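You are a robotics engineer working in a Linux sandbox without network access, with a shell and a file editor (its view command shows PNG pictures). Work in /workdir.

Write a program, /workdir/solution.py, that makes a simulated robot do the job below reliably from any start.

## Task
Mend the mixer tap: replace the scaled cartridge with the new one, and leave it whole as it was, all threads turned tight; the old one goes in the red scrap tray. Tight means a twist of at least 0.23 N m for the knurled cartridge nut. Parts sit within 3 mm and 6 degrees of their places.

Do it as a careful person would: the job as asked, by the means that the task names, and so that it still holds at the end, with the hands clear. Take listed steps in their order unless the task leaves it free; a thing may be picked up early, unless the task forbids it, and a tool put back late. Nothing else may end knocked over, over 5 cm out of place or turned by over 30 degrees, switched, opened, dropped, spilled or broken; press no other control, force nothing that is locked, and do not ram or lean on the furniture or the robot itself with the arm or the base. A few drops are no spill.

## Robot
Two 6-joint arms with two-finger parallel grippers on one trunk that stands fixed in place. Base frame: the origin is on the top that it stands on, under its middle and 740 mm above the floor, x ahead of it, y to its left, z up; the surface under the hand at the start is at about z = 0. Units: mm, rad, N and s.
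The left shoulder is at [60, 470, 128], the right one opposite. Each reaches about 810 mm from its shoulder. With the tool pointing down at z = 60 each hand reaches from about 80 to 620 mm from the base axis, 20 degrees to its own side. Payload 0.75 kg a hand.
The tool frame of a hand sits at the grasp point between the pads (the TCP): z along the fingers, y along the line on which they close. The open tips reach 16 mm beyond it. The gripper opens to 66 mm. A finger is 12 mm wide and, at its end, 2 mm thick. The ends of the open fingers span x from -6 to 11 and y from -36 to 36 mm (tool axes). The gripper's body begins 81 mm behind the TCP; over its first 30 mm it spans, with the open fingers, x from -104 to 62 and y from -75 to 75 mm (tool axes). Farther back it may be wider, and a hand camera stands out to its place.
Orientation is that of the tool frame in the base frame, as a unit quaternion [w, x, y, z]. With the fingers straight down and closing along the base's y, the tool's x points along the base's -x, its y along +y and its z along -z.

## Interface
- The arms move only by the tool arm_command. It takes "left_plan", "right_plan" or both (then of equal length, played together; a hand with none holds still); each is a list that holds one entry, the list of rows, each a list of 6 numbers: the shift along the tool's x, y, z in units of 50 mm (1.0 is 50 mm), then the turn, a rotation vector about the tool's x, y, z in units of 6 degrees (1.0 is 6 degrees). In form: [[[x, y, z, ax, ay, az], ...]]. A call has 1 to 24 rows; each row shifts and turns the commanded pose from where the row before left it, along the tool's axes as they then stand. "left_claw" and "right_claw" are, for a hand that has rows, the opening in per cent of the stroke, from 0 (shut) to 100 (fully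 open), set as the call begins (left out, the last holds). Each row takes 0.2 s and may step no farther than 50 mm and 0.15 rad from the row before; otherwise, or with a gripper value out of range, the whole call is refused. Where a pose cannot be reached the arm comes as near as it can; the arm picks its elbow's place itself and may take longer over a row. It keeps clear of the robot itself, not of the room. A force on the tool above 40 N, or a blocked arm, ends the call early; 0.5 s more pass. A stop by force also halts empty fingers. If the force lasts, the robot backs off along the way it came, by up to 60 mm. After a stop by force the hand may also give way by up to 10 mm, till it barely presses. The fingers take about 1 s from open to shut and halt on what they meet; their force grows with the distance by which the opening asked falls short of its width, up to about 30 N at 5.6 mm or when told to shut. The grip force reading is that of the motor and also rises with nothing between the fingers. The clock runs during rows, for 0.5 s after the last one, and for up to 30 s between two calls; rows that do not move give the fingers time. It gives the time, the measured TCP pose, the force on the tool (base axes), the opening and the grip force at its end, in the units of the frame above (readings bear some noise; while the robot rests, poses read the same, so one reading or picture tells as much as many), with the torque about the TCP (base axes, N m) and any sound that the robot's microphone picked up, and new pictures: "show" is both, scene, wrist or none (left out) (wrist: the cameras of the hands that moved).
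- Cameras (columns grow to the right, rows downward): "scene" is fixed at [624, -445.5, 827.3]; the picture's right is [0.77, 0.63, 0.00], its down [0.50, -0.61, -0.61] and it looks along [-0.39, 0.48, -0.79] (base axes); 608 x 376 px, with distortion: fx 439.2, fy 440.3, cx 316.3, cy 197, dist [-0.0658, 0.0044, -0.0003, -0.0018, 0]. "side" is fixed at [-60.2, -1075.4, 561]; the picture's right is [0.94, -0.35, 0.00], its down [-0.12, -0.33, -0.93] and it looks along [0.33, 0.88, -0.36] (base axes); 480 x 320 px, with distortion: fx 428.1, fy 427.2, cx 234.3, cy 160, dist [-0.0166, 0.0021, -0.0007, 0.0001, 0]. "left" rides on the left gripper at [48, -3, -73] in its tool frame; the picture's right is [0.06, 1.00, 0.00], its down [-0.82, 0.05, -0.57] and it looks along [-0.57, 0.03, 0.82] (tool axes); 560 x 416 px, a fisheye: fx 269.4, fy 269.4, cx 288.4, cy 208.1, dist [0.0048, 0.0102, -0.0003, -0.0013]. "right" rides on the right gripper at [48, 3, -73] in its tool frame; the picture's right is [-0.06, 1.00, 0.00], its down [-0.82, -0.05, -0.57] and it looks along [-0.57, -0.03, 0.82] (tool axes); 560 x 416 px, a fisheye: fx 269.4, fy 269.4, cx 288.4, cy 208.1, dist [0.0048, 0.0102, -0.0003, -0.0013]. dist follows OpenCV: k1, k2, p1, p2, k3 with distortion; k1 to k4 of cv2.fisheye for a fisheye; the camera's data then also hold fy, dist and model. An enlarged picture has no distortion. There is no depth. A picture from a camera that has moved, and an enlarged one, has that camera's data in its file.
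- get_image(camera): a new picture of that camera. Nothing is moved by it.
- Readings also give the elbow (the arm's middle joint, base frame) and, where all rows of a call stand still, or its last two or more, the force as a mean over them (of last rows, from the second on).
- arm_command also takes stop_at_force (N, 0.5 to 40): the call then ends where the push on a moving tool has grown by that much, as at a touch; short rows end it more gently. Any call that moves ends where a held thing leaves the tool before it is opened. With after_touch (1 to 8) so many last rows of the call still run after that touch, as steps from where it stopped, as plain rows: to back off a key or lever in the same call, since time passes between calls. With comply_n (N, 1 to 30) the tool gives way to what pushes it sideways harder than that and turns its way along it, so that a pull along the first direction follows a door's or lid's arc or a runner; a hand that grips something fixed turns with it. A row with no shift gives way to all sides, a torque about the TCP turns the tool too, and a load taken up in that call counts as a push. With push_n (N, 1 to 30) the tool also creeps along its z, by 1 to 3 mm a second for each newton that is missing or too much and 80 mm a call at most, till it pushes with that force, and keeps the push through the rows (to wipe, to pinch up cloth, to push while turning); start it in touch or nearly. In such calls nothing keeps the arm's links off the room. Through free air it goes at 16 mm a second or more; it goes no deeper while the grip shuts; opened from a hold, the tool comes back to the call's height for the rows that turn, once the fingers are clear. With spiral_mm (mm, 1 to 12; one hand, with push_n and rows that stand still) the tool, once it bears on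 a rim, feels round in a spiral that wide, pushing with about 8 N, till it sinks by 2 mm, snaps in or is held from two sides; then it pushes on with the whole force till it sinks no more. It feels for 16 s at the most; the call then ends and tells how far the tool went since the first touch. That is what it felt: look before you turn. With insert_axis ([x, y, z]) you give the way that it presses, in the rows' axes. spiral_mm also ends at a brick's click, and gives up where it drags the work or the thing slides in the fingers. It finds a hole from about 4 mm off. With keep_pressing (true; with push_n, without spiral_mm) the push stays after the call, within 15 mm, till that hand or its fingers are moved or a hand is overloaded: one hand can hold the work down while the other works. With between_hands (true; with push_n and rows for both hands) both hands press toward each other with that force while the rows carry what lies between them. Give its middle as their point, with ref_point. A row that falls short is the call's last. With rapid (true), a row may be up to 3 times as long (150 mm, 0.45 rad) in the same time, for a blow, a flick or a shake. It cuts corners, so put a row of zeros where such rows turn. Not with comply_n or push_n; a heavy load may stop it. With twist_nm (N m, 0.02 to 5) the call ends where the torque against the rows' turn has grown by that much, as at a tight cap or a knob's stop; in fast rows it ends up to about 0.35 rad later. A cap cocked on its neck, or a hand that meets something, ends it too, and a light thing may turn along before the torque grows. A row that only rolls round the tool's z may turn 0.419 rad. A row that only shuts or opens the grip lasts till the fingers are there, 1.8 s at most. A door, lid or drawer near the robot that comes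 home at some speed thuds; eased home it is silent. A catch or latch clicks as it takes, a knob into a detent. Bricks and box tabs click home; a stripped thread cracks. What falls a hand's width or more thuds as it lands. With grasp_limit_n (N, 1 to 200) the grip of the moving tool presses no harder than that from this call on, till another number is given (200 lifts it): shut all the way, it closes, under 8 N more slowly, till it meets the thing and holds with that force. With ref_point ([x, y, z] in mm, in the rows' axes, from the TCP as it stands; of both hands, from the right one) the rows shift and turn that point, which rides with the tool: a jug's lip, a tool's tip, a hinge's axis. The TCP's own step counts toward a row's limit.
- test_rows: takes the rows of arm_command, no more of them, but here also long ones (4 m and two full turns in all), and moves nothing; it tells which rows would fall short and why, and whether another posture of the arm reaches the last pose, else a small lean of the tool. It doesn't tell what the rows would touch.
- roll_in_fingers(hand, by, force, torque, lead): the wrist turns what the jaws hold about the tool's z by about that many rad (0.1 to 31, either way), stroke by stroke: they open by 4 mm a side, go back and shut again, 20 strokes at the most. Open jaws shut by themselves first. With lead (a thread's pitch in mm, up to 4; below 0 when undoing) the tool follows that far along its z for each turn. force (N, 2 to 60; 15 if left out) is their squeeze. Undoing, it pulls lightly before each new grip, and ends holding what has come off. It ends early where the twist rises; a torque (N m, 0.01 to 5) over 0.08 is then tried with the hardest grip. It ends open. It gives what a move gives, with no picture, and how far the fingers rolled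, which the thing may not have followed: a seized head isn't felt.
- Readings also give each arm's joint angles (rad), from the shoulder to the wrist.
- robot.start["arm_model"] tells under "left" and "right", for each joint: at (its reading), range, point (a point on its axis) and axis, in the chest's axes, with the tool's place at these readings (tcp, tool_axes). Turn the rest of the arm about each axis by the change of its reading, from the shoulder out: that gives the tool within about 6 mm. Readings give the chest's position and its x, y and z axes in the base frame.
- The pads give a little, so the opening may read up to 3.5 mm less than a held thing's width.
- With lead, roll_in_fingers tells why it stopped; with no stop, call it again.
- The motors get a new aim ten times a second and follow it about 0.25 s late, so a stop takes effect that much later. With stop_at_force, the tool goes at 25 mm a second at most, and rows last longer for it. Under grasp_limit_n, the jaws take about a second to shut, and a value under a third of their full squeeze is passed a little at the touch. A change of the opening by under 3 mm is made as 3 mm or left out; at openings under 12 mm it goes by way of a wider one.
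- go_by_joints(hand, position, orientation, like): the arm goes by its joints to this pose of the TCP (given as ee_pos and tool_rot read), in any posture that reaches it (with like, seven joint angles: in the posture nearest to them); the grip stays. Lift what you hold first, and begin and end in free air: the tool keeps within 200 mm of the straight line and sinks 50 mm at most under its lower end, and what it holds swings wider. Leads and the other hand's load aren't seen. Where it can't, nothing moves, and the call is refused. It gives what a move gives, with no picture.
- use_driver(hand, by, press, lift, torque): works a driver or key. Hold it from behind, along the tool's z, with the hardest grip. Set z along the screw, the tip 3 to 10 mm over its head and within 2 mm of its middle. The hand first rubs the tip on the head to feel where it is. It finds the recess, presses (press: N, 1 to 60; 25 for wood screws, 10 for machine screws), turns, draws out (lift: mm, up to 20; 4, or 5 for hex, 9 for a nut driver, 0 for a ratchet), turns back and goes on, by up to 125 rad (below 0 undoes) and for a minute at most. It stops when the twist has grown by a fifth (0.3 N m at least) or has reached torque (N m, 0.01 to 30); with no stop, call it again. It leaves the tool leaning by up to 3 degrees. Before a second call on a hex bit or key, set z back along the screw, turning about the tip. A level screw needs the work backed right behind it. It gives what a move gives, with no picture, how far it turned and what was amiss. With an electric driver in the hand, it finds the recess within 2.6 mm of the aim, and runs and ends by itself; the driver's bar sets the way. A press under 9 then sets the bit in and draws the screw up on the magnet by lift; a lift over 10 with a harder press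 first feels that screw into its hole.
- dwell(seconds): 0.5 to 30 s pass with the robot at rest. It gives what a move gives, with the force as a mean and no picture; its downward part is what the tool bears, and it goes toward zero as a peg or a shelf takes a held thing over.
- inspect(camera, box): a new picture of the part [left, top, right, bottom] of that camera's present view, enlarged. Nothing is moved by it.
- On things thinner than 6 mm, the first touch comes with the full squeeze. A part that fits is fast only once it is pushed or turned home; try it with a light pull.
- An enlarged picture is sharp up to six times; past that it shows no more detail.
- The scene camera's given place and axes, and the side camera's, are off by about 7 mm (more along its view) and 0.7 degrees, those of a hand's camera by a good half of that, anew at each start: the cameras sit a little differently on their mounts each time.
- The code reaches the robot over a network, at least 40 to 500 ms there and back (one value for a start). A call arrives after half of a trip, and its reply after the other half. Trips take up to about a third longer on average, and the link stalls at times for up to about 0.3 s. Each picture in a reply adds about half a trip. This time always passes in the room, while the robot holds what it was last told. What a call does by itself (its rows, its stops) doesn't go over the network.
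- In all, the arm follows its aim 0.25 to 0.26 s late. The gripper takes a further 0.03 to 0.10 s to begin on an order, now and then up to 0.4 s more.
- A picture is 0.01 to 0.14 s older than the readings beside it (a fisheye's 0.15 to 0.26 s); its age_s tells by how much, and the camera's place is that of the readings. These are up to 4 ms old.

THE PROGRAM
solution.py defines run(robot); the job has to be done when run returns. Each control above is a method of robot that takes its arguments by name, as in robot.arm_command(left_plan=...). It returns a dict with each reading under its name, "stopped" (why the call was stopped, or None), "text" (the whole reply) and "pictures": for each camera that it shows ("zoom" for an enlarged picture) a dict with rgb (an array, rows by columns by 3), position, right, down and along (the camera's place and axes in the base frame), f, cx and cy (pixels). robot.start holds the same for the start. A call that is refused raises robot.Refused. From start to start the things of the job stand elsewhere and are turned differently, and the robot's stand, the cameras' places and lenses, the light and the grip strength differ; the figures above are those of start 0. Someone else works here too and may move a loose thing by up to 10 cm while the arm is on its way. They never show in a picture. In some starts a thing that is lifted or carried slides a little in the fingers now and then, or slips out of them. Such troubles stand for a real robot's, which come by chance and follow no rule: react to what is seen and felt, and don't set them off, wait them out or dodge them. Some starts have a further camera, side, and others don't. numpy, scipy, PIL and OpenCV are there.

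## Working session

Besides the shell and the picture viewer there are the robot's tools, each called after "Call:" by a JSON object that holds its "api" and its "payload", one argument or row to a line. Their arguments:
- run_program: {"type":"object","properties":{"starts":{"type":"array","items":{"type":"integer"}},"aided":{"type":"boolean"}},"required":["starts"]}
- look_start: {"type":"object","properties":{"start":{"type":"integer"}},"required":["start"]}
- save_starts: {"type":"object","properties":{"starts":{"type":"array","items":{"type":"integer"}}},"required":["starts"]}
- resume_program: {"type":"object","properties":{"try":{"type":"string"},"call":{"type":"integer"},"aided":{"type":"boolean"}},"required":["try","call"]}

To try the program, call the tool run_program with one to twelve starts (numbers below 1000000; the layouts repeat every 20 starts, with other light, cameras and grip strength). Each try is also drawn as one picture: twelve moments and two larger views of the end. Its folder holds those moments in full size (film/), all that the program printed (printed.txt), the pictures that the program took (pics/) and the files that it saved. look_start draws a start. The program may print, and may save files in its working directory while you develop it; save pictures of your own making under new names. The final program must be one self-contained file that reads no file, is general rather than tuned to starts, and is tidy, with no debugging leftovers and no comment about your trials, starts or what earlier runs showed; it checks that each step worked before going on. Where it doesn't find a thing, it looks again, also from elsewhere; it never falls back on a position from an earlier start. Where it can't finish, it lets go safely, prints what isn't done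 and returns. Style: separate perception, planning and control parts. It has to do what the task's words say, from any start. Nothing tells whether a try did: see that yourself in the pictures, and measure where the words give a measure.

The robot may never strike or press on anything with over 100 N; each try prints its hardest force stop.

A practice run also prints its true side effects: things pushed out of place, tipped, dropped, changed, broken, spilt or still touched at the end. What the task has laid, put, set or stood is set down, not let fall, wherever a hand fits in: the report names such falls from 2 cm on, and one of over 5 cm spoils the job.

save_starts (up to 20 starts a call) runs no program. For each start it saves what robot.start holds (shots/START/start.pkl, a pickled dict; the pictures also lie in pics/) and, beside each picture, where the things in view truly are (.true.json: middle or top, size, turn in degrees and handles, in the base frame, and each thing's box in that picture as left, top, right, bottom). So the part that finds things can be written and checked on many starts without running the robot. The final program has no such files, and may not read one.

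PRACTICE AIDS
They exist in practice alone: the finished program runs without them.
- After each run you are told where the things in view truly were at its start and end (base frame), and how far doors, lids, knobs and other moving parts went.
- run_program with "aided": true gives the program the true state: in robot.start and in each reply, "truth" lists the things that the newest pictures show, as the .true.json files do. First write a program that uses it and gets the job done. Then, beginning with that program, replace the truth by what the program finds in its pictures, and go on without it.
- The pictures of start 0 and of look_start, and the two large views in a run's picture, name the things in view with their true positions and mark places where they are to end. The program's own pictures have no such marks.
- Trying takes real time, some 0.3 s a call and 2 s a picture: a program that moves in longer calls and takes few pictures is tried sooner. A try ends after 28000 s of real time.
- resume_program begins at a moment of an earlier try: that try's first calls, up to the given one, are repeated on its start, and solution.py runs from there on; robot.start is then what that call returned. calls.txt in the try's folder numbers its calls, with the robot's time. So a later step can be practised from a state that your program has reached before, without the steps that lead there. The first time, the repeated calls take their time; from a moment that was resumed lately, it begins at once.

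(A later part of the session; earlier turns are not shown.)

```bash
cd /workdir/src; cat e_job.py
```

```text
# ----------------------------------------------------------------------------------------------------------------------
# Control: the job
# ----------------------------------------------------------------------------------------------------------------------

STANDING = [3, 3, 0, 0, 0, 2]
PROPPED = [3, 3, 1.5, 0.06, 0.06, 2]
MOUNTED = [1, 1, 2, 0.02, 0.02, 0.05]
THREADED = [0.3, 0.3, 1.5, 0, 0, 0]
CLAMPED = [0.8, 0.8, 0.3, 0, 0, 0.3]
HELD = [1.5, 0.5, 1.5, 0.01, 0.04, 0.02]
THREAD, STROKE, TIGHT = 19.0, 5.4, 0.40


class Job:
    """wound is the angle by which the nut is turned onto its thread, which is THREAD long."""

    def __init__(self, robot):
        self.robot, self.scene, self.hands = robot, Scene(), []
        self.wound, self.tugs = THREAD, 0

    # Looking

    def locate_hands(self, reply, board):
        """Makes hands that take the board to be at this pose, and scores how well their own pictures agree."""
        scene, score = Scene(), 0
        hands = [Hand(self.robot, side, inverse(board), reply) for side in ("left", "right")]
        for hand in hands:
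            hand.camera.pose, reading = find_mount(hand.lens, hand.camera.pose, hand.opening), hand.pose
            if hand.camera.pose is None:
                return 0, hands
            found = scene.locate_anew(hand.camera, hand.view(reply["pictures"][hand.side]))
            score += found[scene.board][1] + found[scene.tap][1] - 4 * np.linalg.norm(gap(hand.pose, reading)[:3])
            hand.learn(found[scene.tap][1] > 60 and not scene.misfit(found))
        return score, hands

    def survey(self):
        """Finds the board and where the hands truly are. For a further try the hands turn their cameras another way."""
        reply = self.robot.start
        for swing in (0, 4, -8, 12, -16):
            if swing:
                rows = [[[0, 0, 0, 0, 0, int(np.sign(swing))]] * abs(swing) + [[0] * 6] * 3]
                reply = self.robot.arm_command(left_plan=rows, right_plan=rows, show="both")
            boards = [find_board(View(picture)) for picture in reply["pictures"].values()]
            tries = [self.locate_hands(reply, board) for board in boards if board is not None]
            score, hands = max(tries + [(0, [])], key=lambda entry: entry[0])
            if score > 250:
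                self.hands = hands
                return
        raise Fatal("the cameras do not show the tap on its board")

    def calibrate(self):
        """Shows each hand the whole tap with the board round it, which tells best what its readings are off by."""
        for hand in self.hands:
            self.travel(hand, plan_view(hand, self.scene.tap.pose[:3, 3], 235))
            self.look(hand)

    def look(self, hand, focus=None, wide=True):
        """Takes pictures, an enlarged one if there is a thing to focus on, and corrects the hand's pose by them."""
        hand.settle()
        scene, views = self.scene, [hand.wide_view()] if wide else []
        if focus:
            views.append(hand.close_view(carry(focus.placed, 20 * UP), 100 if focus is scene.tray else 70))
        if not wide:
            scene.locate(hand.camera, views, 1.5)
        hand.learn(wide and scene.take_bearings(hand.camera, views))
        return views

    def sees(self, hand, thing, spread, wide=False):
        """Measures the thing anew; tells whether it is about where it was thought to be."""
        share = self.scene.measure(hand.camera, self.look(hand, thing, wide), thing, spread)
        hand.learn(False)
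        return share >= FOUND or not wide and self.sees(hand, thing, spread, True)

    def check_load(self, hand, wide=False):
        """Measures how the load sits in the fingers, also if it has slid or swung in them."""
        part = hand.load
        if not self.sees(hand, part, HELD if part.sides != 4 else HELD[:5] + [0], wide):
            swings = [frame(turn([0, angle, 0]), PADS) @ frame(position=-PADS) @ part.pose
                      for angle in steps(0.5, 0.125)]
            if not self.scene.best_of(hand.camera, self.look(hand, part), part, swings, [4, 0.5, 4, 0.01, 0.06, 0]):
                raise Trouble(f"the {part.name} has shifted in the fingers")
            hand.learn(False)

    def seek(self, hand, thing):
        view, radius = self.look(hand)[0], 75 if thing.sides > 2 else 120
        return any(self.scene.recognise(hand.camera, hand.close_view(place, radius), thing, place)
                   for place in self.scene.likely_places(hand.camera, view, thing))

    def seek_on_tap(self, hand, part):
        scene, before = self.scene, part.pose
        self.travel(hand, hand.over(scene.tap.pose[:3, 3], 215, 0.35))
        part.attach(scene.tap)
        part.pose = upright((part.seat + part.entry) / 2 * UP, yaw_of(part.pose))
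        scene.things.append(part)
        if scene.recognise_on_tap(hand.camera, self.look(hand, part), part):
            return True
        scene.forget(part)
        part.pose = before
        return False

    def find(self, thing):
        """Searches for a thing whose place is not known, first from where the hands are and then from elsewhere."""
        scene = self.scene
        if thing in scene.things:
            return
        hands = sorted(self.hands, key=lambda hand: hand.parked)
        if scene.over_tap(thing) and any(self.seek_on_tap(hand, thing) for hand in hands):
            return
        if any(self.seek(hand, thing) for hand in hands if not hand.parked and hand.pose[2, 3] > 170):
            return
        last, points = thing.pose[:3, 3], grid([-190, -60, 70], [-250, -100, 100, 250])[:, :3]
        for point in [last] + sorted(points, key=lambda point: np.linalg.norm(point - last)):
            hand = self.hand_near(point)
            self.travel(hand, plan_view(hand, point), 66 if hand.load is None else None)
            if self.seek(hand, thing):
                return
        thing.pose = scene.tap.pose
        if thing is scene.tray or not any(self.seek_on_tap(hand, thing) for hand in hands):
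            raise Fatal(f"the {thing.name} is nowhere to be seen")

    # Moving

    def hand_near(self, point):
        """The hand that reaches over the point with the less stretched arm."""
        def stretch(hand):
            joints, miss = hand.chain.solve(hand.over(point, 160))
            return miss / 50 - joints[2]

        return min(self.hands, key=stretch)

    def park(self, hand):
        if not hand.parked:
            shoulder = hand.chain.points[0]
            goal = pointing_down([shoulder[0] + 330, shoulder[1] - 40 * np.sign(shoulder[1]), 240])
            hand.follow(plan_path(self.scene, hand, goal))
            hand.parked = True

    def travel(self, hand, goal, opening=None):
        for other in self.hands:
            if other is not hand:
                self.park(other)
        hand.parked = False
        if opening and abs(opening - hand.opening) > 3:
            hand.set_fingers(opening)
        stopped = hand.follow(plan_path(self.scene, hand, goal))
        if stopped:
            raise Trouble(f"the {hand.name} was stopped on its way: {stopped}")

    def back_off(self, hand):
        """Raises the hand till it, and what it holds, is clear of what stands around; tells whether it got there."""
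        others, rise = [thing for thing in self.scene.things if thing is not hand.load], max(0, 80 - hand.pose[2, 3])
        while rise < 120 and clearance(carry(raised(hand.pose, rise), hand.outline()), others) < 20:
            rise += 5
        return not rise or hand.creep(raised((hand.load or hand).placed, rise), 12)

    # Handling parts

    def approach(self, hand, part, grip):
        """Brings the open fingers round the part. The grip counts as failed till they are there."""
        planned, spread = resting(part) @ grip.pose, MOUNTED if part.parent is self.scene.tap else STANDING
        part.failed_grips.append(planned)
        self.travel(hand, raised(planned, lift_from(part, part.parent, self.scene)), opening_for(grip.width))
        for wide, height, pace, tolerance in ((True, 18, 20, 3), (False, 0, 6, 1.0)):
            if not self.sees(hand, part, spread, wide) and (part.stands or not self.sees(hand, part, PROPPED, True)):
                self.scene.forget(part)
                raise Trouble(f"the {part.name} is not where it was")
            goal = resting(part) @ grip.pose
            if np.abs(gap(goal, planned) / np.repeat([12, 0.4], 3)).max() > 1:
                raise Trouble(f"the {part.name} has moved")
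            if not hand.creep(raised(goal, height), pace, tolerance):
                raise Trouble(f"the fingers were held up on their way round the {part.name}")
        part.failed_grips.pop()

    def pick(self, part, places):
        """Takes the part with a grip that suits one of the places, and lifts it clear; gives the hand."""
        scene, plan = self.scene, plan_grip(self.scene, self.hands, part, resting(part), places)
        if plan is None:
            scene.forget(part)
            raise Trouble(f"no hand can take the {part.name} from where it is")
        hand, grip = plan
        self.approach(hand, part, grip)
        hand.set_fingers(0)
        if abs(hand.opening - grip.width) > 2:
            raise Trouble(f"the fingers did not close squarely on the {part.name}")
        holder, start, before = part.parent, part.placed, part.pose
        part.attach(hand)
        hand.load, part.width, part.laid = part, grip.width, False
        for each in self.hands:
            each.heard = ""
        if part.sides == 4 or holder is not scene.tap:  # the pads centre a loose part, and square up a square stem
            held, rotation = carry(grip.pose, PADS), grip.pose[:3, :3].T if part.sides == 4 else part.pose[:3, :3]
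            part.pose = frame(rotation, carry(part.pose, held) * [1, 0, 1] - rotation @ held)
        loose, pace = (self.loosen(hand, start), 10) if holder is scene.tap else (True, 30)
        if loose and hand.creep(raised(start, lift_from(part, holder, scene)), pace):
            return hand
        hand.creep(raised(part.placed, min(0, start[2, 3] + 4 - part.placed[2, 3])), 6)
        self.let_go(hand, holder)
        part.pose = before
        raise Trouble(f"the {part.name} does not come free")

    def loosen(self, hand, start):
        """Starts the load off the tap; tells whether it comes. A lever that is snapped on needs a tug."""
        if hand.load is not self.scene.lever:
            return hand.creep(raised(start, 6), 4)
        hand.bear(6)
        if hand.load.placed[2, 3] > start[2, 3] + 3:
            return True
        self.tugs += 1
        hand.tug(min(30 + 30 * self.tugs, 120))
        hand.bear(0)
        return "pop" in hand.heard or hand.load.placed[2, 3] > start[2, 3] + 25

    def let_go(self, hand, holder):
        part, hand.load, part.laid = hand.load, None, True
        part.attach(holder if holder is self.scene.tap else None)
        hand.set_fingers(opening_for(part.width))

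    def bring_over(self, hand, places):
        """Carries the load to above the best of the places; gives that place."""
        scene, part = self.scene, hand.load
        holder, pose = plan_place(scene, hand, part, Grip(inverse(part.pose), part.width), places)[1]
        self.travel(hand, raised(holder.placed @ pose, lift_from(part, holder, scene)) @ inverse(part.pose))
        return holder, pose

    def set_down(self, hand, holder, pose):
        """Lowers the load to its place, lets it go and takes the hand away."""
        lift = lift_from(hand.load, holder, self.scene)
        if holder is self.scene.tap:
            self.insert(hand, pose)
        else:
            hand.creep(raised(holder.placed @ pose, 14), 25)
            hand.creep(raised(holder.placed @ pose, -0.5), 6)
        self.let_go(hand, holder)
        hand.creep(raised(hand.pose, 18), 9)
        hand.creep(raised(hand.pose, lift - 18), 40)

    def insert(self, hand, pose):
        """Lowers the held part onto the tap, feeling for the way in if it meets a rim."""
        part, tap = hand.load, self.scene.tap

        def goal(height):
            return tap.placed @ raised(pose, height - part.seat)

        for again in (False, True):
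            hand.creep(goal(part.entry + 10), 8)
            self.check_load(hand, again)
            hand.creep(goal(part.entry + 3), 3, 0.6)
            if not hand.creep(goal(part.rest + 0.5), 3) and part.placed[2, 3] > part.rest + 2.5:
                hand.press(6, spiral_mm=3)
                hand.roll(gap(goal(0), part.placed)[5], 0.03, twist_nm=0.15)
            if part.placed[2, 3] < part.rest + 3.5:
                return
        raise Trouble(f"the {part.name} does not go into its place")

    def move(self, part, places):
        """Takes the part to the best of the places, each a holder and a pose in its frame, and sees it there."""
        scene, hand = self.scene, self.pick(part, places)
        holder, pose = self.bring_over(hand, places)
        if holder is scene.tray and not self.sees(hand, holder, STANDING, wide=True):
            scene.forget(holder)
            self.find(holder)
            holder, pose = self.bring_over(hand, places)
            self.sees(hand, holder, STANDING, wide=True)
        self.check_load(hand, wide=holder is not scene.tray)
        self.set_down(hand, holder, pose)
        if holder is not scene.tap:
            part.pose = holder.placed @ pose
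        if 0.1 < tilt_of(pose) < 1.4:  # let go on its edge, the part drops onto its foot and is sought anew
            scene.forget(part)
        elif not self.sees(hand, part, MOUNTED if holder is scene.tap else STANDING):
            scene.forget(part)
            raise Trouble(f"the {part.name} is not where it was put")

    def stand_up(self, part):
        """Sets a part that has fallen over upright again, in several moves if that cannot be done in one."""
        for limit in range(70, 200, 30):
            self.find(part)
            if part.stands:
                return
            self.move(part, plan_stand_up(self.scene, self.hands, part, limit))
        raise Trouble(f"the {part.name} still lies on its side")

    # Turning the nut

    def see_nut(self, hand):
        nut = self.scene.nut
        nut.pose = upright(np.interp(self.wound, [0, THREAD], [nut.rest, nut.seat]) * UP)
        if not self.sees(hand, nut, THREADED, wide=True):
            self.scene.forget(nut)
            raise Trouble("the nut is not where its thread would have it")

    def over_nut(self):
        """Brings the nearer hand over the nut, with its fingers straight down."""
        scene, hand = self.scene, self.hand_near(self.scene.tap.pose[:3, 3])
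        self.travel(hand, hand.over(scene.tap.pose[:3, 3], 200, 0.2), 66)
        self.see_nut(hand)
        self.travel(hand, hand.over(scene.tap.pose[:3, 3], 160))
        return hand

    def grip_nut(self, hand, wrist, offset):
        """Grips the nut anew with the last joint at this angle, the nut's axis offset mm from that of the joint."""
        nut = self.scene.nut
        if hand.opening < 50:
            hand.set_fingers(54)
        hand.roll(wrist - hand.wrist, 0.4)
        self.see_nut(hand)
        heading = yaw_of(hand.pose @ inverse(pointing_down((0, 0, 0))))
        grip = grip_on(nut.holds[0], heading, 0, np.array([offset, 0, PADS[2]]))
        hand.creep(upright(nut.placed[:3, 3]) @ grip.pose, 6, 0.6)
        hand.set_fingers(0)
        if abs(hand.opening - nut.width) > 2:
            raise Trouble("the fingers did not close on the nut")

    def turn_nut(self, hand, angle, pace, **options):
        before = hand.wrist
        stopped = hand.roll(angle, pace, **options)
        self.wound -= hand.wrist - before
        if hand.opening < self.scene.nut.width - 4:
            raise Trouble("the nut slipped out of the fingers")
        return stopped

    def leave_nut(self, hand):
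        hand.set_fingers(66)
        hand.roll(-hand.wrist, 0.4)
        hand.creep(raised(hand.pose, 25), 15)

    def unscrew(self):
        nut = self.scene.nut
        self.wound = min(self.wound, np.interp(nut.pose[2, 3] - 1.5, [nut.seat, nut.rest], [THREAD, 0]))
        hand = self.over_nut()
        if self.wound > THREAD - 0.3:
            self.grip_nut(hand, -0.2, PADS[0])
            self.turn_nut(hand, 0.4, 0.05)
        for _ in range(max(1, int(np.ceil((self.wound + 2) / STROKE)))):
            self.grip_nut(hand, -STROKE / 2, 0.5)
            self.turn_nut(hand, STROKE, 0.25)
        self.leave_nut(hand)
        nut.pose = upright(nut.rest * UP)

    def run_down(self, hand):
        """Turns the nut on under a light push till it meets resistance, slowly near the end of its thread."""
        for _ in range(6):
            self.grip_nut(hand, STROKE / 2, 0.5)
            hand.bear(-2)
            brisk = np.clip(THREAD - 1.3 - self.wound, 0, STROKE)
            if (self.turn_nut(hand, -brisk, 0.12, twist_nm=0.15)
                    or self.turn_nut(hand, brisk - STROKE, 0.03, twist_nm=0.12)):
                return
        raise Trouble("the nut does not take on its thread")

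    # The steps

    def take_off(self, part):
        scene = self.scene
        self.find(part)
        if part.parent is scene.tap:
            if part is scene.nut and part.pose[2, 3] < part.rest + 1:
                self.unscrew()
            self.move(part, plan_spots(scene, self.hands, part, turned([np.eye(4)], part.turns)))

    def scrap(self):
        scene = self.scene
        self.find(scene.tray)
        self.find(scene.old)
        if not (scene.old.laid and scene.in_tray(carry(scene.old.placed, 20 * UP))):
            stances = turned([np.eye(4)] if scene.old.stands else scene.old.lying)
            self.move(scene.old, [(scene.tray, raised(stance, TRAY_FLOOR)) for stance in stances])

    def put_on(self, part):
        scene = self.scene
        self.stand_up(part)
        if scene.sits(part):
            return
        if part is scene.nut:
            self.wound = 0.0
        self.move(part, [(scene.tap, upright(part.seat * UP, yaw)) for yaw in part.turns])
        if not scene.sits(part):
            raise Trouble(f"the {part.name} does not sit in its place")
        part.pose = upright(part.rest * UP, yaw_of(part.pose))

    def tighten(self):
        """Tightens the nut till the wrist reads TIGHT, which leaves room for the friction in that reading."""
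        scene, nut, twists = self.scene, self.scene.nut, [0.0]
        if nut not in scene.things or not scene.sits(scene.new):
            self.take_off(nut)
        self.put_on(scene.new)
        self.put_on(nut)
        hand = self.over_nut()
        self.run_down(hand)
        self.grip_nut(hand, 0.3, PADS[0])
        while len(twists) < 24 and np.mean(twists[-2:]) < TIGHT - 0.02 * sum(twist > 0.3 for twist in twists):
            self.turn_nut(hand, -0.025, 0.025)
            twists.append(hand.twist)
        self.leave_nut(hand)
        if max(twists) < 0.3:
            raise Trouble("the nut is not tight yet")
        if not self.sees(hand, nut, THREADED) or nut.pose[2, 3] > nut.seat + 2:
            scene.forget(nut)
            raise Trouble("the nut has jammed above its seat")
        nut.pose, self.wound = upright(nut.seat * UP), THREAD
        if self.sees(hand, scene.new, CLAMPED) and not scene.sits(scene.new):
            raise Trouble("the cartridge has turned under the nut")

    def press_home(self):
        """Presses on the lever's hub with the fingertips till it snaps onto the stem."""
        scene, lever, hand = self.scene, self.scene.lever, self.hand_near(self.scene.tap.pose[:3, 3])

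        def over_hub(height, lean):
            tips = frame(position=[9 if lean else 4, 0, 16.5])
            return hand.over(scene.tap.pose[:3, 3], lever.seat + lever.height + height, lean) @ inverse(tips)

        def snapped():
            return any("snap" in each.heard for each in self.hands)

        self.put_on(lever)
        if snapped():
            return
        lean = min(np.radians([0, 4, 8]), key=lambda lean: hand.chain.strain([over_hub(8, lean)]) + 60 * lean)
        self.travel(hand, over_hub(25, 2 * lean), 66)
        self.sees(hand, lever, MOUNTED, wide=True)
        hand.set_fingers(14)
        hand.creep(over_hub(3, lean), 8, 1.0)
        for force in range(6, 30, 2):
            if hand.bear(-force) or snapped():
                break
        hand.bear(0)
        hand.creep(over_hub(25, 2 * lean), 15)
        hand.set_fingers(66)
        if not self.sees(hand, lever, MOUNTED):
            scene.forget(lever)
        if not (snapped() and scene.sits(lever)):
            raise Trouble("the lever has not snapped home in its place")

    # The course of the job

    def recover(self):
        """Brings the hands into free air and sets down what they still hold. What sticks on the tap is left there."""
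        for hand in self.hands:
            part = hand.load
            if part and (hand.opening < part.width - 4 or not self.back_off(hand) and self.scene.over_tap(part)):
                self.scene.forget(part)
                hand.load = None
            if not hand.parked and not hand.load:
                hand.set_fingers(min(66, hand.opening + 25))
                self.back_off(hand)
        for hand in self.hands:
            if hand.load:
                part = hand.load
                easiest = min(part.stances, key=lambda stance: (stance @ inverse(part.pose))[2, 2])
                self.set_down(hand, *self.bring_over(hand, plan_spots(self.scene, [hand], part, turned([easiest]))))
                self.scene.forget(part)

    def attempt(self, step, *arguments):
        for again in range(8):
            try:
                if again:
                    self.recover()
                return step(*arguments)
            except Trouble as trouble:
                print("Trouble:", trouble)
        raise Fatal("too many tries")

    def withdraw(self):
        self.recover()
        for hand in self.hands:
            self.park(hand)

    def run(self):
        scene = self.scene
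        plan = [("finding the tap", self.survey),
                ("calibrating the hands", self.calibrate),
                ("finding the scrap tray", self.find, scene.tray),
                ("finding the new cartridge", self.find, scene.new),
                ("taking the lever off", self.take_off, scene.lever),
                ("taking the cover off", self.take_off, scene.cover),
                ("taking the nut off", self.take_off, scene.nut),
                ("scrapping the old cartridge", self.scrap),
                ("fitting the new cartridge", self.put_on, scene.new),
                ("putting the nut on", self.put_on, scene.nut),
                ("tightening the nut", self.tighten),
                ("putting the cover on", self.put_on, scene.cover),
                ("putting the lever on", self.put_on, scene.lever),
                ("pressing the lever home", self.press_home)]
        try:
            while plan:
                self.attempt(*plan[0][1:])
                plan.pop(0)
            print("The tap is mended.")
        except Fatal as reason:
            print(f"Giving up: {reason}. Not done:", ", ".join(step[0] for step in plan))
        try:
            self.attempt(self.withdraw)
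        except Fatal:
            print("The hands could not be withdrawn.")


def run(robot):
    Job(robot).run()
```

```bash
cd /workdir/src; cat d_arm.py; cat b_shapes.py; cat dbg.py
```

```text
# ----------------------------------------------------------------------------------------------------------------------
# Control: the hands
# ----------------------------------------------------------------------------------------------------------------------

class Hand(Thing):
    """One arm with its gripper and camera. Its pose is the true one: the readings, corrected by what the camera saw."""

    PLAY = np.array([1.2, 11.0, 3.0, 2.0, 2.5, 1.2]) * 1e-3
    DOUBT = np.array([0.015, 0.008, 0.008, 0.035, 0.035, 0.045, 10, 10, 5])  # of the joints' zeros and the arm's place
    STIFFNESS = np.array([100, 240, 170, 50, 150, 12]) * 1e3

    def __init__(self, robot, side, base, reply):
        super().__init__(side + " hand", Shape())
        self.robot, self.side, self.base = robot, side, base
        self.nominal, self.chain = Chain(robot.start, side, base), Chain(robot.start, side, base)
        self.normal, self.evidence = np.diag(self.DOUBT ** -2), np.zeros(9)
        self.slack, self.load, self.parked, self.heard = np.zeros(6), None, False, ""
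        self.read(reply)
        self.lens = View(reply["pictures"][side])
        self.camera = Thing("camera", Shape(), base @ self.lens.pose)
        self.camera.attach(self)

    def call(self, control, **arguments):
        try:
            return getattr(self.robot, control)(**arguments)
        except self.robot.Refused as refusal:
            raise Trouble(f"a call was refused: {refusal}")

    def read(self, reply):
        w, x, y, z = reply[self.side + "_tool_rot"]
        tool = self.base @ frame(Rotation.from_quat([x, y, z, w]).as_matrix(), reply[self.side + "_ee_pos"])
        joints = np.array(reply[self.side + "_joint angles"])[self.chain.moving]
        pose, jacobian = self.nominal.forward(joints)
        self.joints = joints + np.linalg.solve(jacobian, gap(tool, pose))
        self.pose = self.chain.forward(self.joints)[0]
        self.opening, self.wrist = reply[self.side + "_opening"], self.chain.spin * self.joints[5]
        self.push, self.twist = reply[self.side + "_contact_force"][2], reply[self.side + "_wrist_torque"][2]
        self.heard += str(reply.get("heard") or "")

    def learn(self, fully):
        """Takes the present pose, as a picture gave it, for right. A full view also tells of the joints' offsets."""
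        if fully:
            pose, jacobian = self.nominal.forward(self.joints)
            weights = np.repeat([1.0, 250.0], 3)
            slope = np.c_[jacobian, np.eye(6, 3)] * weights[:, None]
            self.normal += slope.T @ slope
            self.evidence += slope.T @ (gap(self.pose, pose) * weights)
            self.chain.offsets = np.linalg.solve(self.normal, self.evidence)[:6]
        self.chain.rest = np.zeros(6)
        self.chain.rest = gap(self.pose, self.chain.forward(self.joints)[0])

    def over(self, point, height, lean=0.0):
        """The pose at this height over the point, heading away from the shoulder."""
        return pointing_down([*point[:2], height], np.arctan2(*(point - self.chain.points[0])[1::-1]), lean)

    def outline(self):
        """Points on the outside of the hand and round what it holds."""
        points = hand_points(self.opening)
        if self.load:
            corners = [self.load.footprint + height * UP for height in (0, self.load.height)]
            points = np.concatenate([points, carry(self.load.pose, np.concatenate(corners))])
        return points

    def view(self, picture):
        view = View(picture)
        for outline in finger_outlines(self.opening):
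            view.cover(carry(inverse(self.camera.pose), loop(outline, 3)[None, :, 0]), 0.012)
        return view

    def settle(self):
        """Pictures are older than the readings, so the arm has to stand for a moment before one is taken."""
        self.read(self.call("dwell", seconds=0.6))

    def wide_view(self):
        return self.view(self.call("get_image", camera=self.side)["pictures"][self.side])

    def close_view(self, point, radius):
        seen_at = carry(inverse(self.camera.placed), point)
        half = min(130, self.lens.focal[0] * radius / np.linalg.norm(seen_at))
        middle = np.clip(self.lens.project(seen_at), half, self.lens.size - half)
        box = [int(value) for value in np.r_[middle - half, middle + half]]
        return self.view(self.call("inspect", camera=self.side, box=box)["pictures"]["zoom"])

    def run(self, rows, opening=None, **options):
        """Runs rows given in mm and rad; gives the reason if the call was stopped."""
        rows = (np.array(rows) / np.repeat([50, np.radians(6)], 3)).tolist()
        if opening is not None:
            options[self.side + "_claw"] = float(100 * opening / 66)
        reply = self.call("arm_command", **{self.side + "_plan": [rows]}, **options)
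        self.read(reply)
        if reply["stopped"] or "push_n" in options:
            self.slack[:] = 0
        if self.load and opening is None and reply[self.side + "_finger_force"] < 5:
            self.set_fingers(0)  # a stop by force halts emptied fingers, so their opening alone would not tell
        if self.load and self.opening < self.load.width - 4:
            raise Trouble(f"the {self.load.name} slipped out of the fingers")
        return reply["stopped"]

    def set_fingers(self, opening):
        self.run(np.zeros((2, 6)), opening)

    def roll(self, angle, pace, **options):
        """Turns the last joint alone, counterclockwise as seen from above; gives the reason if it was stopped."""
        count = int(np.ceil(abs(angle) / pace))
        rows = grid(about_z=np.full(count, -angle / max(count, 1)))
        for first in range(0, count, 24):
            stopped = self.run(rows[first:first + 24], **options)
            if stopped:
                return stopped

    def _slack_after(self, travel, slack):
        """Friction leaves each joint behind its aim, by the slack, on the side from which it came."""
        ahead = np.sign(travel) * np.maximum(self.PLAY, np.sign(travel) * slack)
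        return np.where(np.abs(travel) > 3e-4, ahead, slack)

    def _aim_at(self, aims, **options):
        """Leads the joints' aims through these angles; tells if it was stopped."""
        poses = [self.nominal.forward(aim)[0] for aim in [self.joints + self.slack, *aims]]
        moves = [inverse(before) @ after for before, after in zip(poses, poses[1:])]
        stopped = self.run([np.r_[move[:3, 3], turn_of(move[:3, :3])] for move in moves], **options)
        if not stopped:
            self.slack = aims[-1] - self.joints
        return stopped

    def bear(self, force):
        """Sets the joints' aims off from where they stand, so that the hand bears straight up with this force."""
        torques = force * self.chain.forward(self.joints)[1][2]
        last = self.joints + self.slack
        aim = self.joints + torques / self.STIFFNESS + np.tanh(torques / 500) * self.PLAY
        return self._aim_at(np.linspace(last, aim, 3 + int(np.abs(aim - last).sum() / 0.04))[1:])

    def tug(self, by):
        """One brisk, short pull straight up; the inertia of what the load is stuck on keeps that in its place."""
        lift = self.chain.forward(self.joints)[1][2]
        give, aim = lift / self.STIFFNESS, self.joints + self.slack
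        self._aim_at([aim + share * by * give / (lift @ give) for share in (1, 1, 1, 1, 1, 0.5, 0, 0)], rapid=True)

    def follow(self, path):
        """Moves through these joint angles, taking up the slack of joints that turn back; tells if it was stopped."""
        for first in range(0, len(path), 24):
            start = joints = self.joints
            slack, aims = self.slack, []
            for goal in path[first:first + 24]:
                slack, joints = self._slack_after(goal - joints, slack), goal
                aims.append(joints + slack)
            stopped = self._aim_at(aims)
            if stopped:
                return stopped
            moved = np.abs(self.joints - start) > 1.5e-3
            self.slack = np.where(moved, np.sign(slack) * self.PLAY, self.slack).clip(-2 * self.PLAY, 2 * self.PLAY)

    def trim(self, change, point):
        """The joints' travel for a small change at the point, and the rise that it gives.

        A joint that has to turn back lands less surely, and is left alone if the others can do its work.
        """
        tolerance = np.array([0.3, 0.3, 1.5, 0.015, 0.015, 0.015])
        jacobian = self.chain.forward(self.joints)[1]
        jacobian[:3] += np.cross(jacobian[3:].T, point - self.pose[:3, 3]).T
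        slope, wanted, options = jacobian / tolerance[:, None], change / tolerance, []
        for used in itertools.product((0, 1), repeat=6):
            part = slope * used
            travel = np.linalg.solve(part.T @ part + 100 * np.eye(6), part.T @ wanted)
            doubt = 0.12 * self.PLAY * used + 0.25 * np.abs(self._slack_after(travel, self.slack) - self.slack)
            options.append((np.sum((part @ travel - wanted) ** 2) + np.sum((slope * doubt) ** 2), tuple(travel)))
        travel = np.array(min(options)[1])
        return travel, jacobian[2] @ travel

    def creep(self, goal, pace, tolerance=np.inf, force=13.0):
        """Brings the hand, or what it holds, up or down to the goal, keeping it in line; tells whether it got there.

        It gives up, and eases off, when the hand stays behind its aim against this force.
        """
        thing, owed, spare = self.load or self, 0.0, 3
        way = np.sign(goal[2, 3] - thing.placed[2, 3])
        while owed < 2 or (-way * self.push < force and owed < 2.5 * force):
            change, height = gap(goal, thing.placed), thing.placed[2, 3]
            if change[2] * way < 1.5:
                spare, overshot = spare - 1, change[2] * way < -2.5 - tolerance
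                if spare < 0 or np.hypot(*change[:2]) < tolerance and not overshot:
                    return True
                way = -way if overshot else way
            change[2] = way * np.clip(change[2] * way, 0, pace)
            travel, rise = self.trim(change, thing.placed[:3, 3])
            if self.follow(np.linspace(self.joints, self.joints + travel, 3 + int(np.abs(travel).sum() / 0.08))[1:]):
                return False
            asked, gained = max(rise * way, 0.5), max((thing.placed[2, 3] - height) * way, 0)
            owed = 0.0 if gained > 0.6 * asked and -way * self.push < 10 else max(0.0, owed + asked - gained)
        self.run(np.tile(np.r_[-way * owed / 4 * self.pose[2, :3], 0, 0, 0], (4, 1)))
        self.slack[:] = 0
        return False

    def press(self, force, **options):
        """Pushes straight down with this force."""
        return self.run(np.zeros((8, 6)), push_n=force, insert_axis=(-self.pose[2, :3]).tolist(), **options)

# ----------------------------------------------------------------------------------------------------------------------
# Perception: the things of the job, and finding them
# ----------------------------------------------------------------------------------------------------------------------

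BOARD_TOP, TRAY_FLOOR, BLOCK_TOP = 9.0, 4.0, 44.0
BOARD = Shape(boxes=[(79, 91, -156, -144, 9, 22)],
              edges=[(rectangle(-147, 127, -327, 327, 8, 6), wood_outside)])
TAP = Shape(cylinders=[(27, 44, 47.8), (24, 44, 106.3), (16, 106, 116.9)],
            boxes=[(-55, 55, -75, 75, 9, 17), (-40, 40, -56, 56, 17, 44), (-114, 0, -15, 15, 62, 100),
                   (40, 58, -22, 22, 17, 38)],
            edges=[(rectangle(-40, 40, -56, 56, 44, 2), warm_inside), (ring(27, 47.8), any_step),
                   (ring(24, 106.3), any_step), (ring(16, 116.9), any_step), (ring(13.9, 116.9), any_step)],
            walls=[(24, 55, 105, any_step)], tint=warm_inside)
TRAY = Shape(boxes=[(-42, -38, -55, 55, 0, 22), (38, 42, -55, 55, 0, 22),
                    (-42, 42, -55, -51, 0, 22), (-42, 42, 51, 55, 0, 22)],
             edges=[(line(a + (22,), b + (22,), 3), red_inside) for a, b in
                    (((-42, -44), (-42, 44)), ((-31, 55), (31, 55)), ((42, 44), (42, -44)), ((31, -55), (-31, -55)))],
             tint=red_inside)
NUT = Shape(cylinders=[(20, 0, 26)],
            edges=[(ring(20.3, 0.5, 2.5), any_step), (ring(19.9, 26), any_step), (ring(10.4, 26.1), any_step)],
            underside=[ring(16.9, 0)], walls=[(20.4, 2, 24, any_step)], tint=gold_inside)
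COVER = Shape(cylinders=[(24, 0, 18), (22.8, 0, 31.3), (10.9, 0, 33.7)],
              edges=[(ring(24, 0.2, 2.5), any_step), (ring(22.8, 31.3), any_step), (ring(10.9, 33.7, 1), any_step)],
              underside=[ring(21.9, 0)], walls=[(24, 1, 16, any_step)])
LEVER = Shape(cylinders=[(20, 0.4, 20), (18, 0.4, 22)],
              boxes=[(-78, -10, -9, 9, 16, 20), (-78, -10, -6.5, 6.5, 15, 22)],
              edges=[(ring(19.9, 0.4, 2.5), any_step), (ring(20, 20), any_step), (ring(18, 22), any_step),
                     (line((-75, 6.5, 22), (-22, 6.5, 22)), any_step),
                     (line((-22, -6.5, 22), (-75, -6.5, 22)), any_step)],
              marks=[(ring(2, 22.3, 0.6, -12, 3), red_inside), (ring(2, 22.3, 0.6, -12, -3), blue_inside)],
              underside=[rectangle(-4.3, 4.3, -4.3, 4.3, 0.4, 1),
                         line((-75, 6.5, 15), (-22, 6.5, 15)), line((-22, -6.5, 15), (-75, -6.5, 15))],
              walls=[(20, 2, 19, any_step)])


def cartridge(body, tint):
    corners = [(x, y) for x in (-3.9, 3.9) for y in (-3.9, 3.9)]
    return Shape(cylinders=[(12.5, 1, 29.8), (9.3, 29, 36.8)], boxes=[(-4, 4, -4, 4, 36, 57)],
                 edges=[(ring(12.5, 1, 1), body), (ring(12.5, 29.8, 1), any_step), (ring(9.3, 36.8, 1), any_step),
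                        (rectangle(-4, 4, -4, 4, 57, 0.65), any_step)],
                 underside=[line(corner + (40,), corner + (56,), 1) for corner in corners],
                 walls=[(12.5, 2, 29, body)], tint=tint)


NEW_CARTRIDGE, OLD_CARTRIDGE = cartridge(blue_inside, blue_inside), cartridge(any_step, warm_inside)

# The outline of one finger from the middle of its inner face, in the tool's frame.
FINGER = np.array([(9.44, -0.06, 16.59), (-1.54, -0.09, 16.63), (-25.49, 6.65, -49.78), (-27, 7, -62), (11, 60, -70),
                   (29, 60, -55), (21, 27, -40), (18.38, 24.64, -34.38), (8.83, 2.42, 15.03)])


def finger_outlines(opening):
    outline = FINGER + [0, opening / 2, 0]
    return outline, outline * [1, -1, 1]


def find_mount(view, nominal, opening):
    """Where the camera truly sits on its hand, from the fingers in its picture; None if they cannot be made out."""
    edges = []
    for outline, order in zip(finger_outlines(opening), (1, -1)):
        for a, b, low, high, pitch in ((0, 1, 0.15, 0.85, 1), (1, 2, 0.05, 0.9, 2.5), (7, 8, 0.2, 0.96, 1.8)):
            ends = [outline[a] + share * (outline[b] - outline[a]) for share in (low, high)]
            edges.append(line(*ends[::order], pitch))
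    fingers = Thing("fingers", Shape(edges=[(np.concatenate(edges), dark_inside)]))
    camera = Thing("camera", Shape(), nominal)
    search(camera, view, fingers, [], camera, grid(steps(12, 1), steps(11, 1), steps(12, 2)), 0.011)
    found = fit(camera, [view], [fingers], [], {camera: np.repeat([4, 0.004], 3)}, [0.022, 0.011, 0.011])
    return camera.pose if found[fingers][0] > 0.5 else None


def find_board(view):
    """The board's pose in the base frame, or None if the picture does not show it."""
    camera, board, tries = Thing("camera", Shape(), view.pose), Thing("board", BOARD), []
    for yaw in steps(0.8, 0.2):
        board.pose = upright([300, 0, 0], yaw)
        changes = grid(steps(180, 10), steps(200, 10), about_z=steps(0.08, 0.04))
        tries.append((search(camera, view, board, [], board, changes, 0.009, 60), board.pose))
    board.pose = max(tries, key=lambda entry: entry[0])[1]
    found = fit(camera, [view], [board], [], {board: np.array([10, 10, 5, 0, 0, 0.04])}, [0.02, 0.01, 0.006])
    board.pose[2, 3] = 0
    return board.pose if found[board][1] > 40 else None


import pickle, time, traceback, functools
np.set_printoptions(precision=1,suppress=True,linewidth=220)
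LOG=[]; EV=[]; DEPTH=[0]; JOB=[None]; T0=time.time()
def pack(r):
    r=dict(r)
    if r.get('pictures'): r['pictures']={c:dict(p,rgb=cv2.imencode('.png',np.asarray(p['rgb']))[1]) for c,p in r['pictures'].items()}
    return r
def state():
    j=JOB[0]
    if j is None: return None
    s=j.scene; S={t.name:(t.pose.copy(),t.parent and t.parent.name) for t in s.things}
    for h in j.hands: S[h.name]=(h.pose.copy(),h.camera.pose,h.opening)
    return S
class Spy:
    def __init__(s,robot): s._r=robot; s.start=robot.start; s.Refused=robot.Refused; LOG.append(('start',{},pack(robot.start),None))
    def __getattr__(s,name):
        def f(**k):
            st=state(); r=getattr(s._r,name)(**k); LOG.append((name,k,pack(r),st))
            x=extra(r) if name=='arm_command' else []
            if x: ev('  !! '+' | '.join(x)[:260])
            return r
        return f
def extra(r): return [l for l in r['text'].split('\n') if l and not l.startswith(('stops so far','left_','right_','chest','clock','left joints','right joints','truth','head pan'))]
def ev(t): EV.append((len(LOG)-1,'  '*DEPTH[0]+t,state()))
def short(a):
    if isinstance(a,Thing): return a.name
    if isinstance(a,np.ndarray) and a.shape==(4,4): return '%s'%a[:3,3]
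    if isinstance(a,Grip): return 'w%.0f z%s'%(a.width,a.pose[:3,2])
    if isinstance(a,(list,tuple,np.ndarray,View,Scene,Job)): return ''
    return '%.3g'%a if isinstance(a,float) else str(a)
def where(t): P=t.placed; return '%s y%.0f t%.1f'%(P[:3,3],57.3*yaw_of(P),57.3*tilt_of(P))
def trace(cls,name,after=None,head=True):
    f=getattr(cls,name)
    @functools.wraps(f)
    def g(self,*a,**k):
        t=name+'('+','.join(x for x in map(short,a) if x)+')'
        if head: ev(t); DEPTH[0]+=1
        try: r=f(self,*a,**k)
        finally: DEPTH[0]-=head
        if after: ev(('= ' if head else t+' ')+after(self,r,*a,**k))
        return r
    setattr(cls,name,g)
for n in 'survey calibrate pick insert move approach unscrew tighten grip_nut press_home recover stand_up seek seek_on_tap'.split():
    if hasattr(Job,n): trace(Job,n)
trace(Job,'travel',lambda s,r,h,g,*a,**k:'miss %s q %s'%(gap(g,h.pose)*[1,1,1,57,57,57],np.array2string(h.joints,precision=2)),False)
trace(Hand,'set_fingers',lambda s,r,*a:'-> %.1f at %s'%(s.opening,s.pose[:3,3]),False)
trace(Hand,'press',lambda s,r,*a,**k:'%s %s'%(k,where(s.load or s)),False)
trace(Hand,'roll',lambda s,r,*a,**k:'q6 %.3f Tz %.2f at %s'%(s.joints[5],s.twist,s.pose[:3,3]),False)
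trace(Hand,'bear',lambda s,r,*a:'%s F%.0f'%(s.pose[:3,3],s.push),False)
trace(Hand,'tug',lambda s,r,*a:'%s'%(s.pose[:3,3]),False)
trace(Scene,'take_bearings',lambda s,r,c,v:'bearings %s %s tap %s'%(r,c.parent.pose[:3,3],where(s.tap)),False)
trace(Scene,'follow_tap',lambda s,r,*a:where(s.tap))
trace(Scene,'recognise',lambda s,r,c,v,t,p:'%s %s'%(p,r),False)
_measure=Scene.measure
def measure(s,c,v,t,*a,**k):
    p=t.pose; r=_measure(s,c,v,t,*a,**k); ev('measure %s %.2f %s d%s'%(t.name,r,where(t),gap(t.pose,p)*[1,1,1,57,57,57])+(' inhand %s'%carry(t.pose,t.holds[0].pose[:3,3]) if isinstance(t.parent,Hand) else '')); return r
Scene.measure=measure
_locate=Scene.locate
def locate(s,c,v,*a,**k):
    p=c.parent.pose; r=_locate(s,c,v,*a,**k); ev('locate %s b %.2f/%d t %.2f/%d d%s tap %s %.1f'%('W' if v[0].fisheye else 'z',*r[s.board],*r[s.tap],gap(c.parent.pose,p)*[1,1,1,57,57,57],s.tap.pose[:2,3],57.3*yaw_of(s.tap.pose))); return r
Scene.locate=locate
_creep,_follow,TRACK=Hand.creep,Hand.follow,[]
def follow(s,*a,**k): r=_follow(s,*a,**k); TRACK.append(((s.load or s).placed,s.push)); return r
def creep(s,goal,*a,**k):
    TRACK[:]=[((s.load or s).placed,s.push)]; r='exc'
    try: r=_creep(s,goal,*a,**k); return r
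    finally: ev('creep %s %s: '%(goal[:3,3],r)+' '.join('%.1f/%.0f/%.1f%s'%(np.hypot(*g[:2]),-g[2],57*np.linalg.norm(g[3:]),'[F%.0f]'%f if abs(f)>9 else '') for g,f in((gap(goal,p),f) for p,f in TRACK)))
Hand.creep,Hand.follow=creep,follow
_init=Job.__init__
def init(s,robot): _init(s,robot); JOB[0]=s
Job.__init__=init
_print=print
def print(*a): ev('PRINT '+' '.join(map(str,a))); _print(len(LOG)-1,*a)
_run=run
def run(robot):
    try: _run(Spy(robot))
    except Exception: print(traceback.format_exc()[-1500:])
    finally:
        open('trace.txt','w').write('\n'.join('%d %s'%e[:2] for e in EV)+'\n'); pickle.dump((LOG,EV),open('log.pkl','wb'))
        _print('calls',len(LOG),'pics',sum(1 for l in LOG if l[2].get('pictures')),'clock',[l[2]['clock'] for l in LOG if 'clock' in l[2]][-1],'real %.0f cpu %.0f'%(time.time()-T0,time.process_time()))
```

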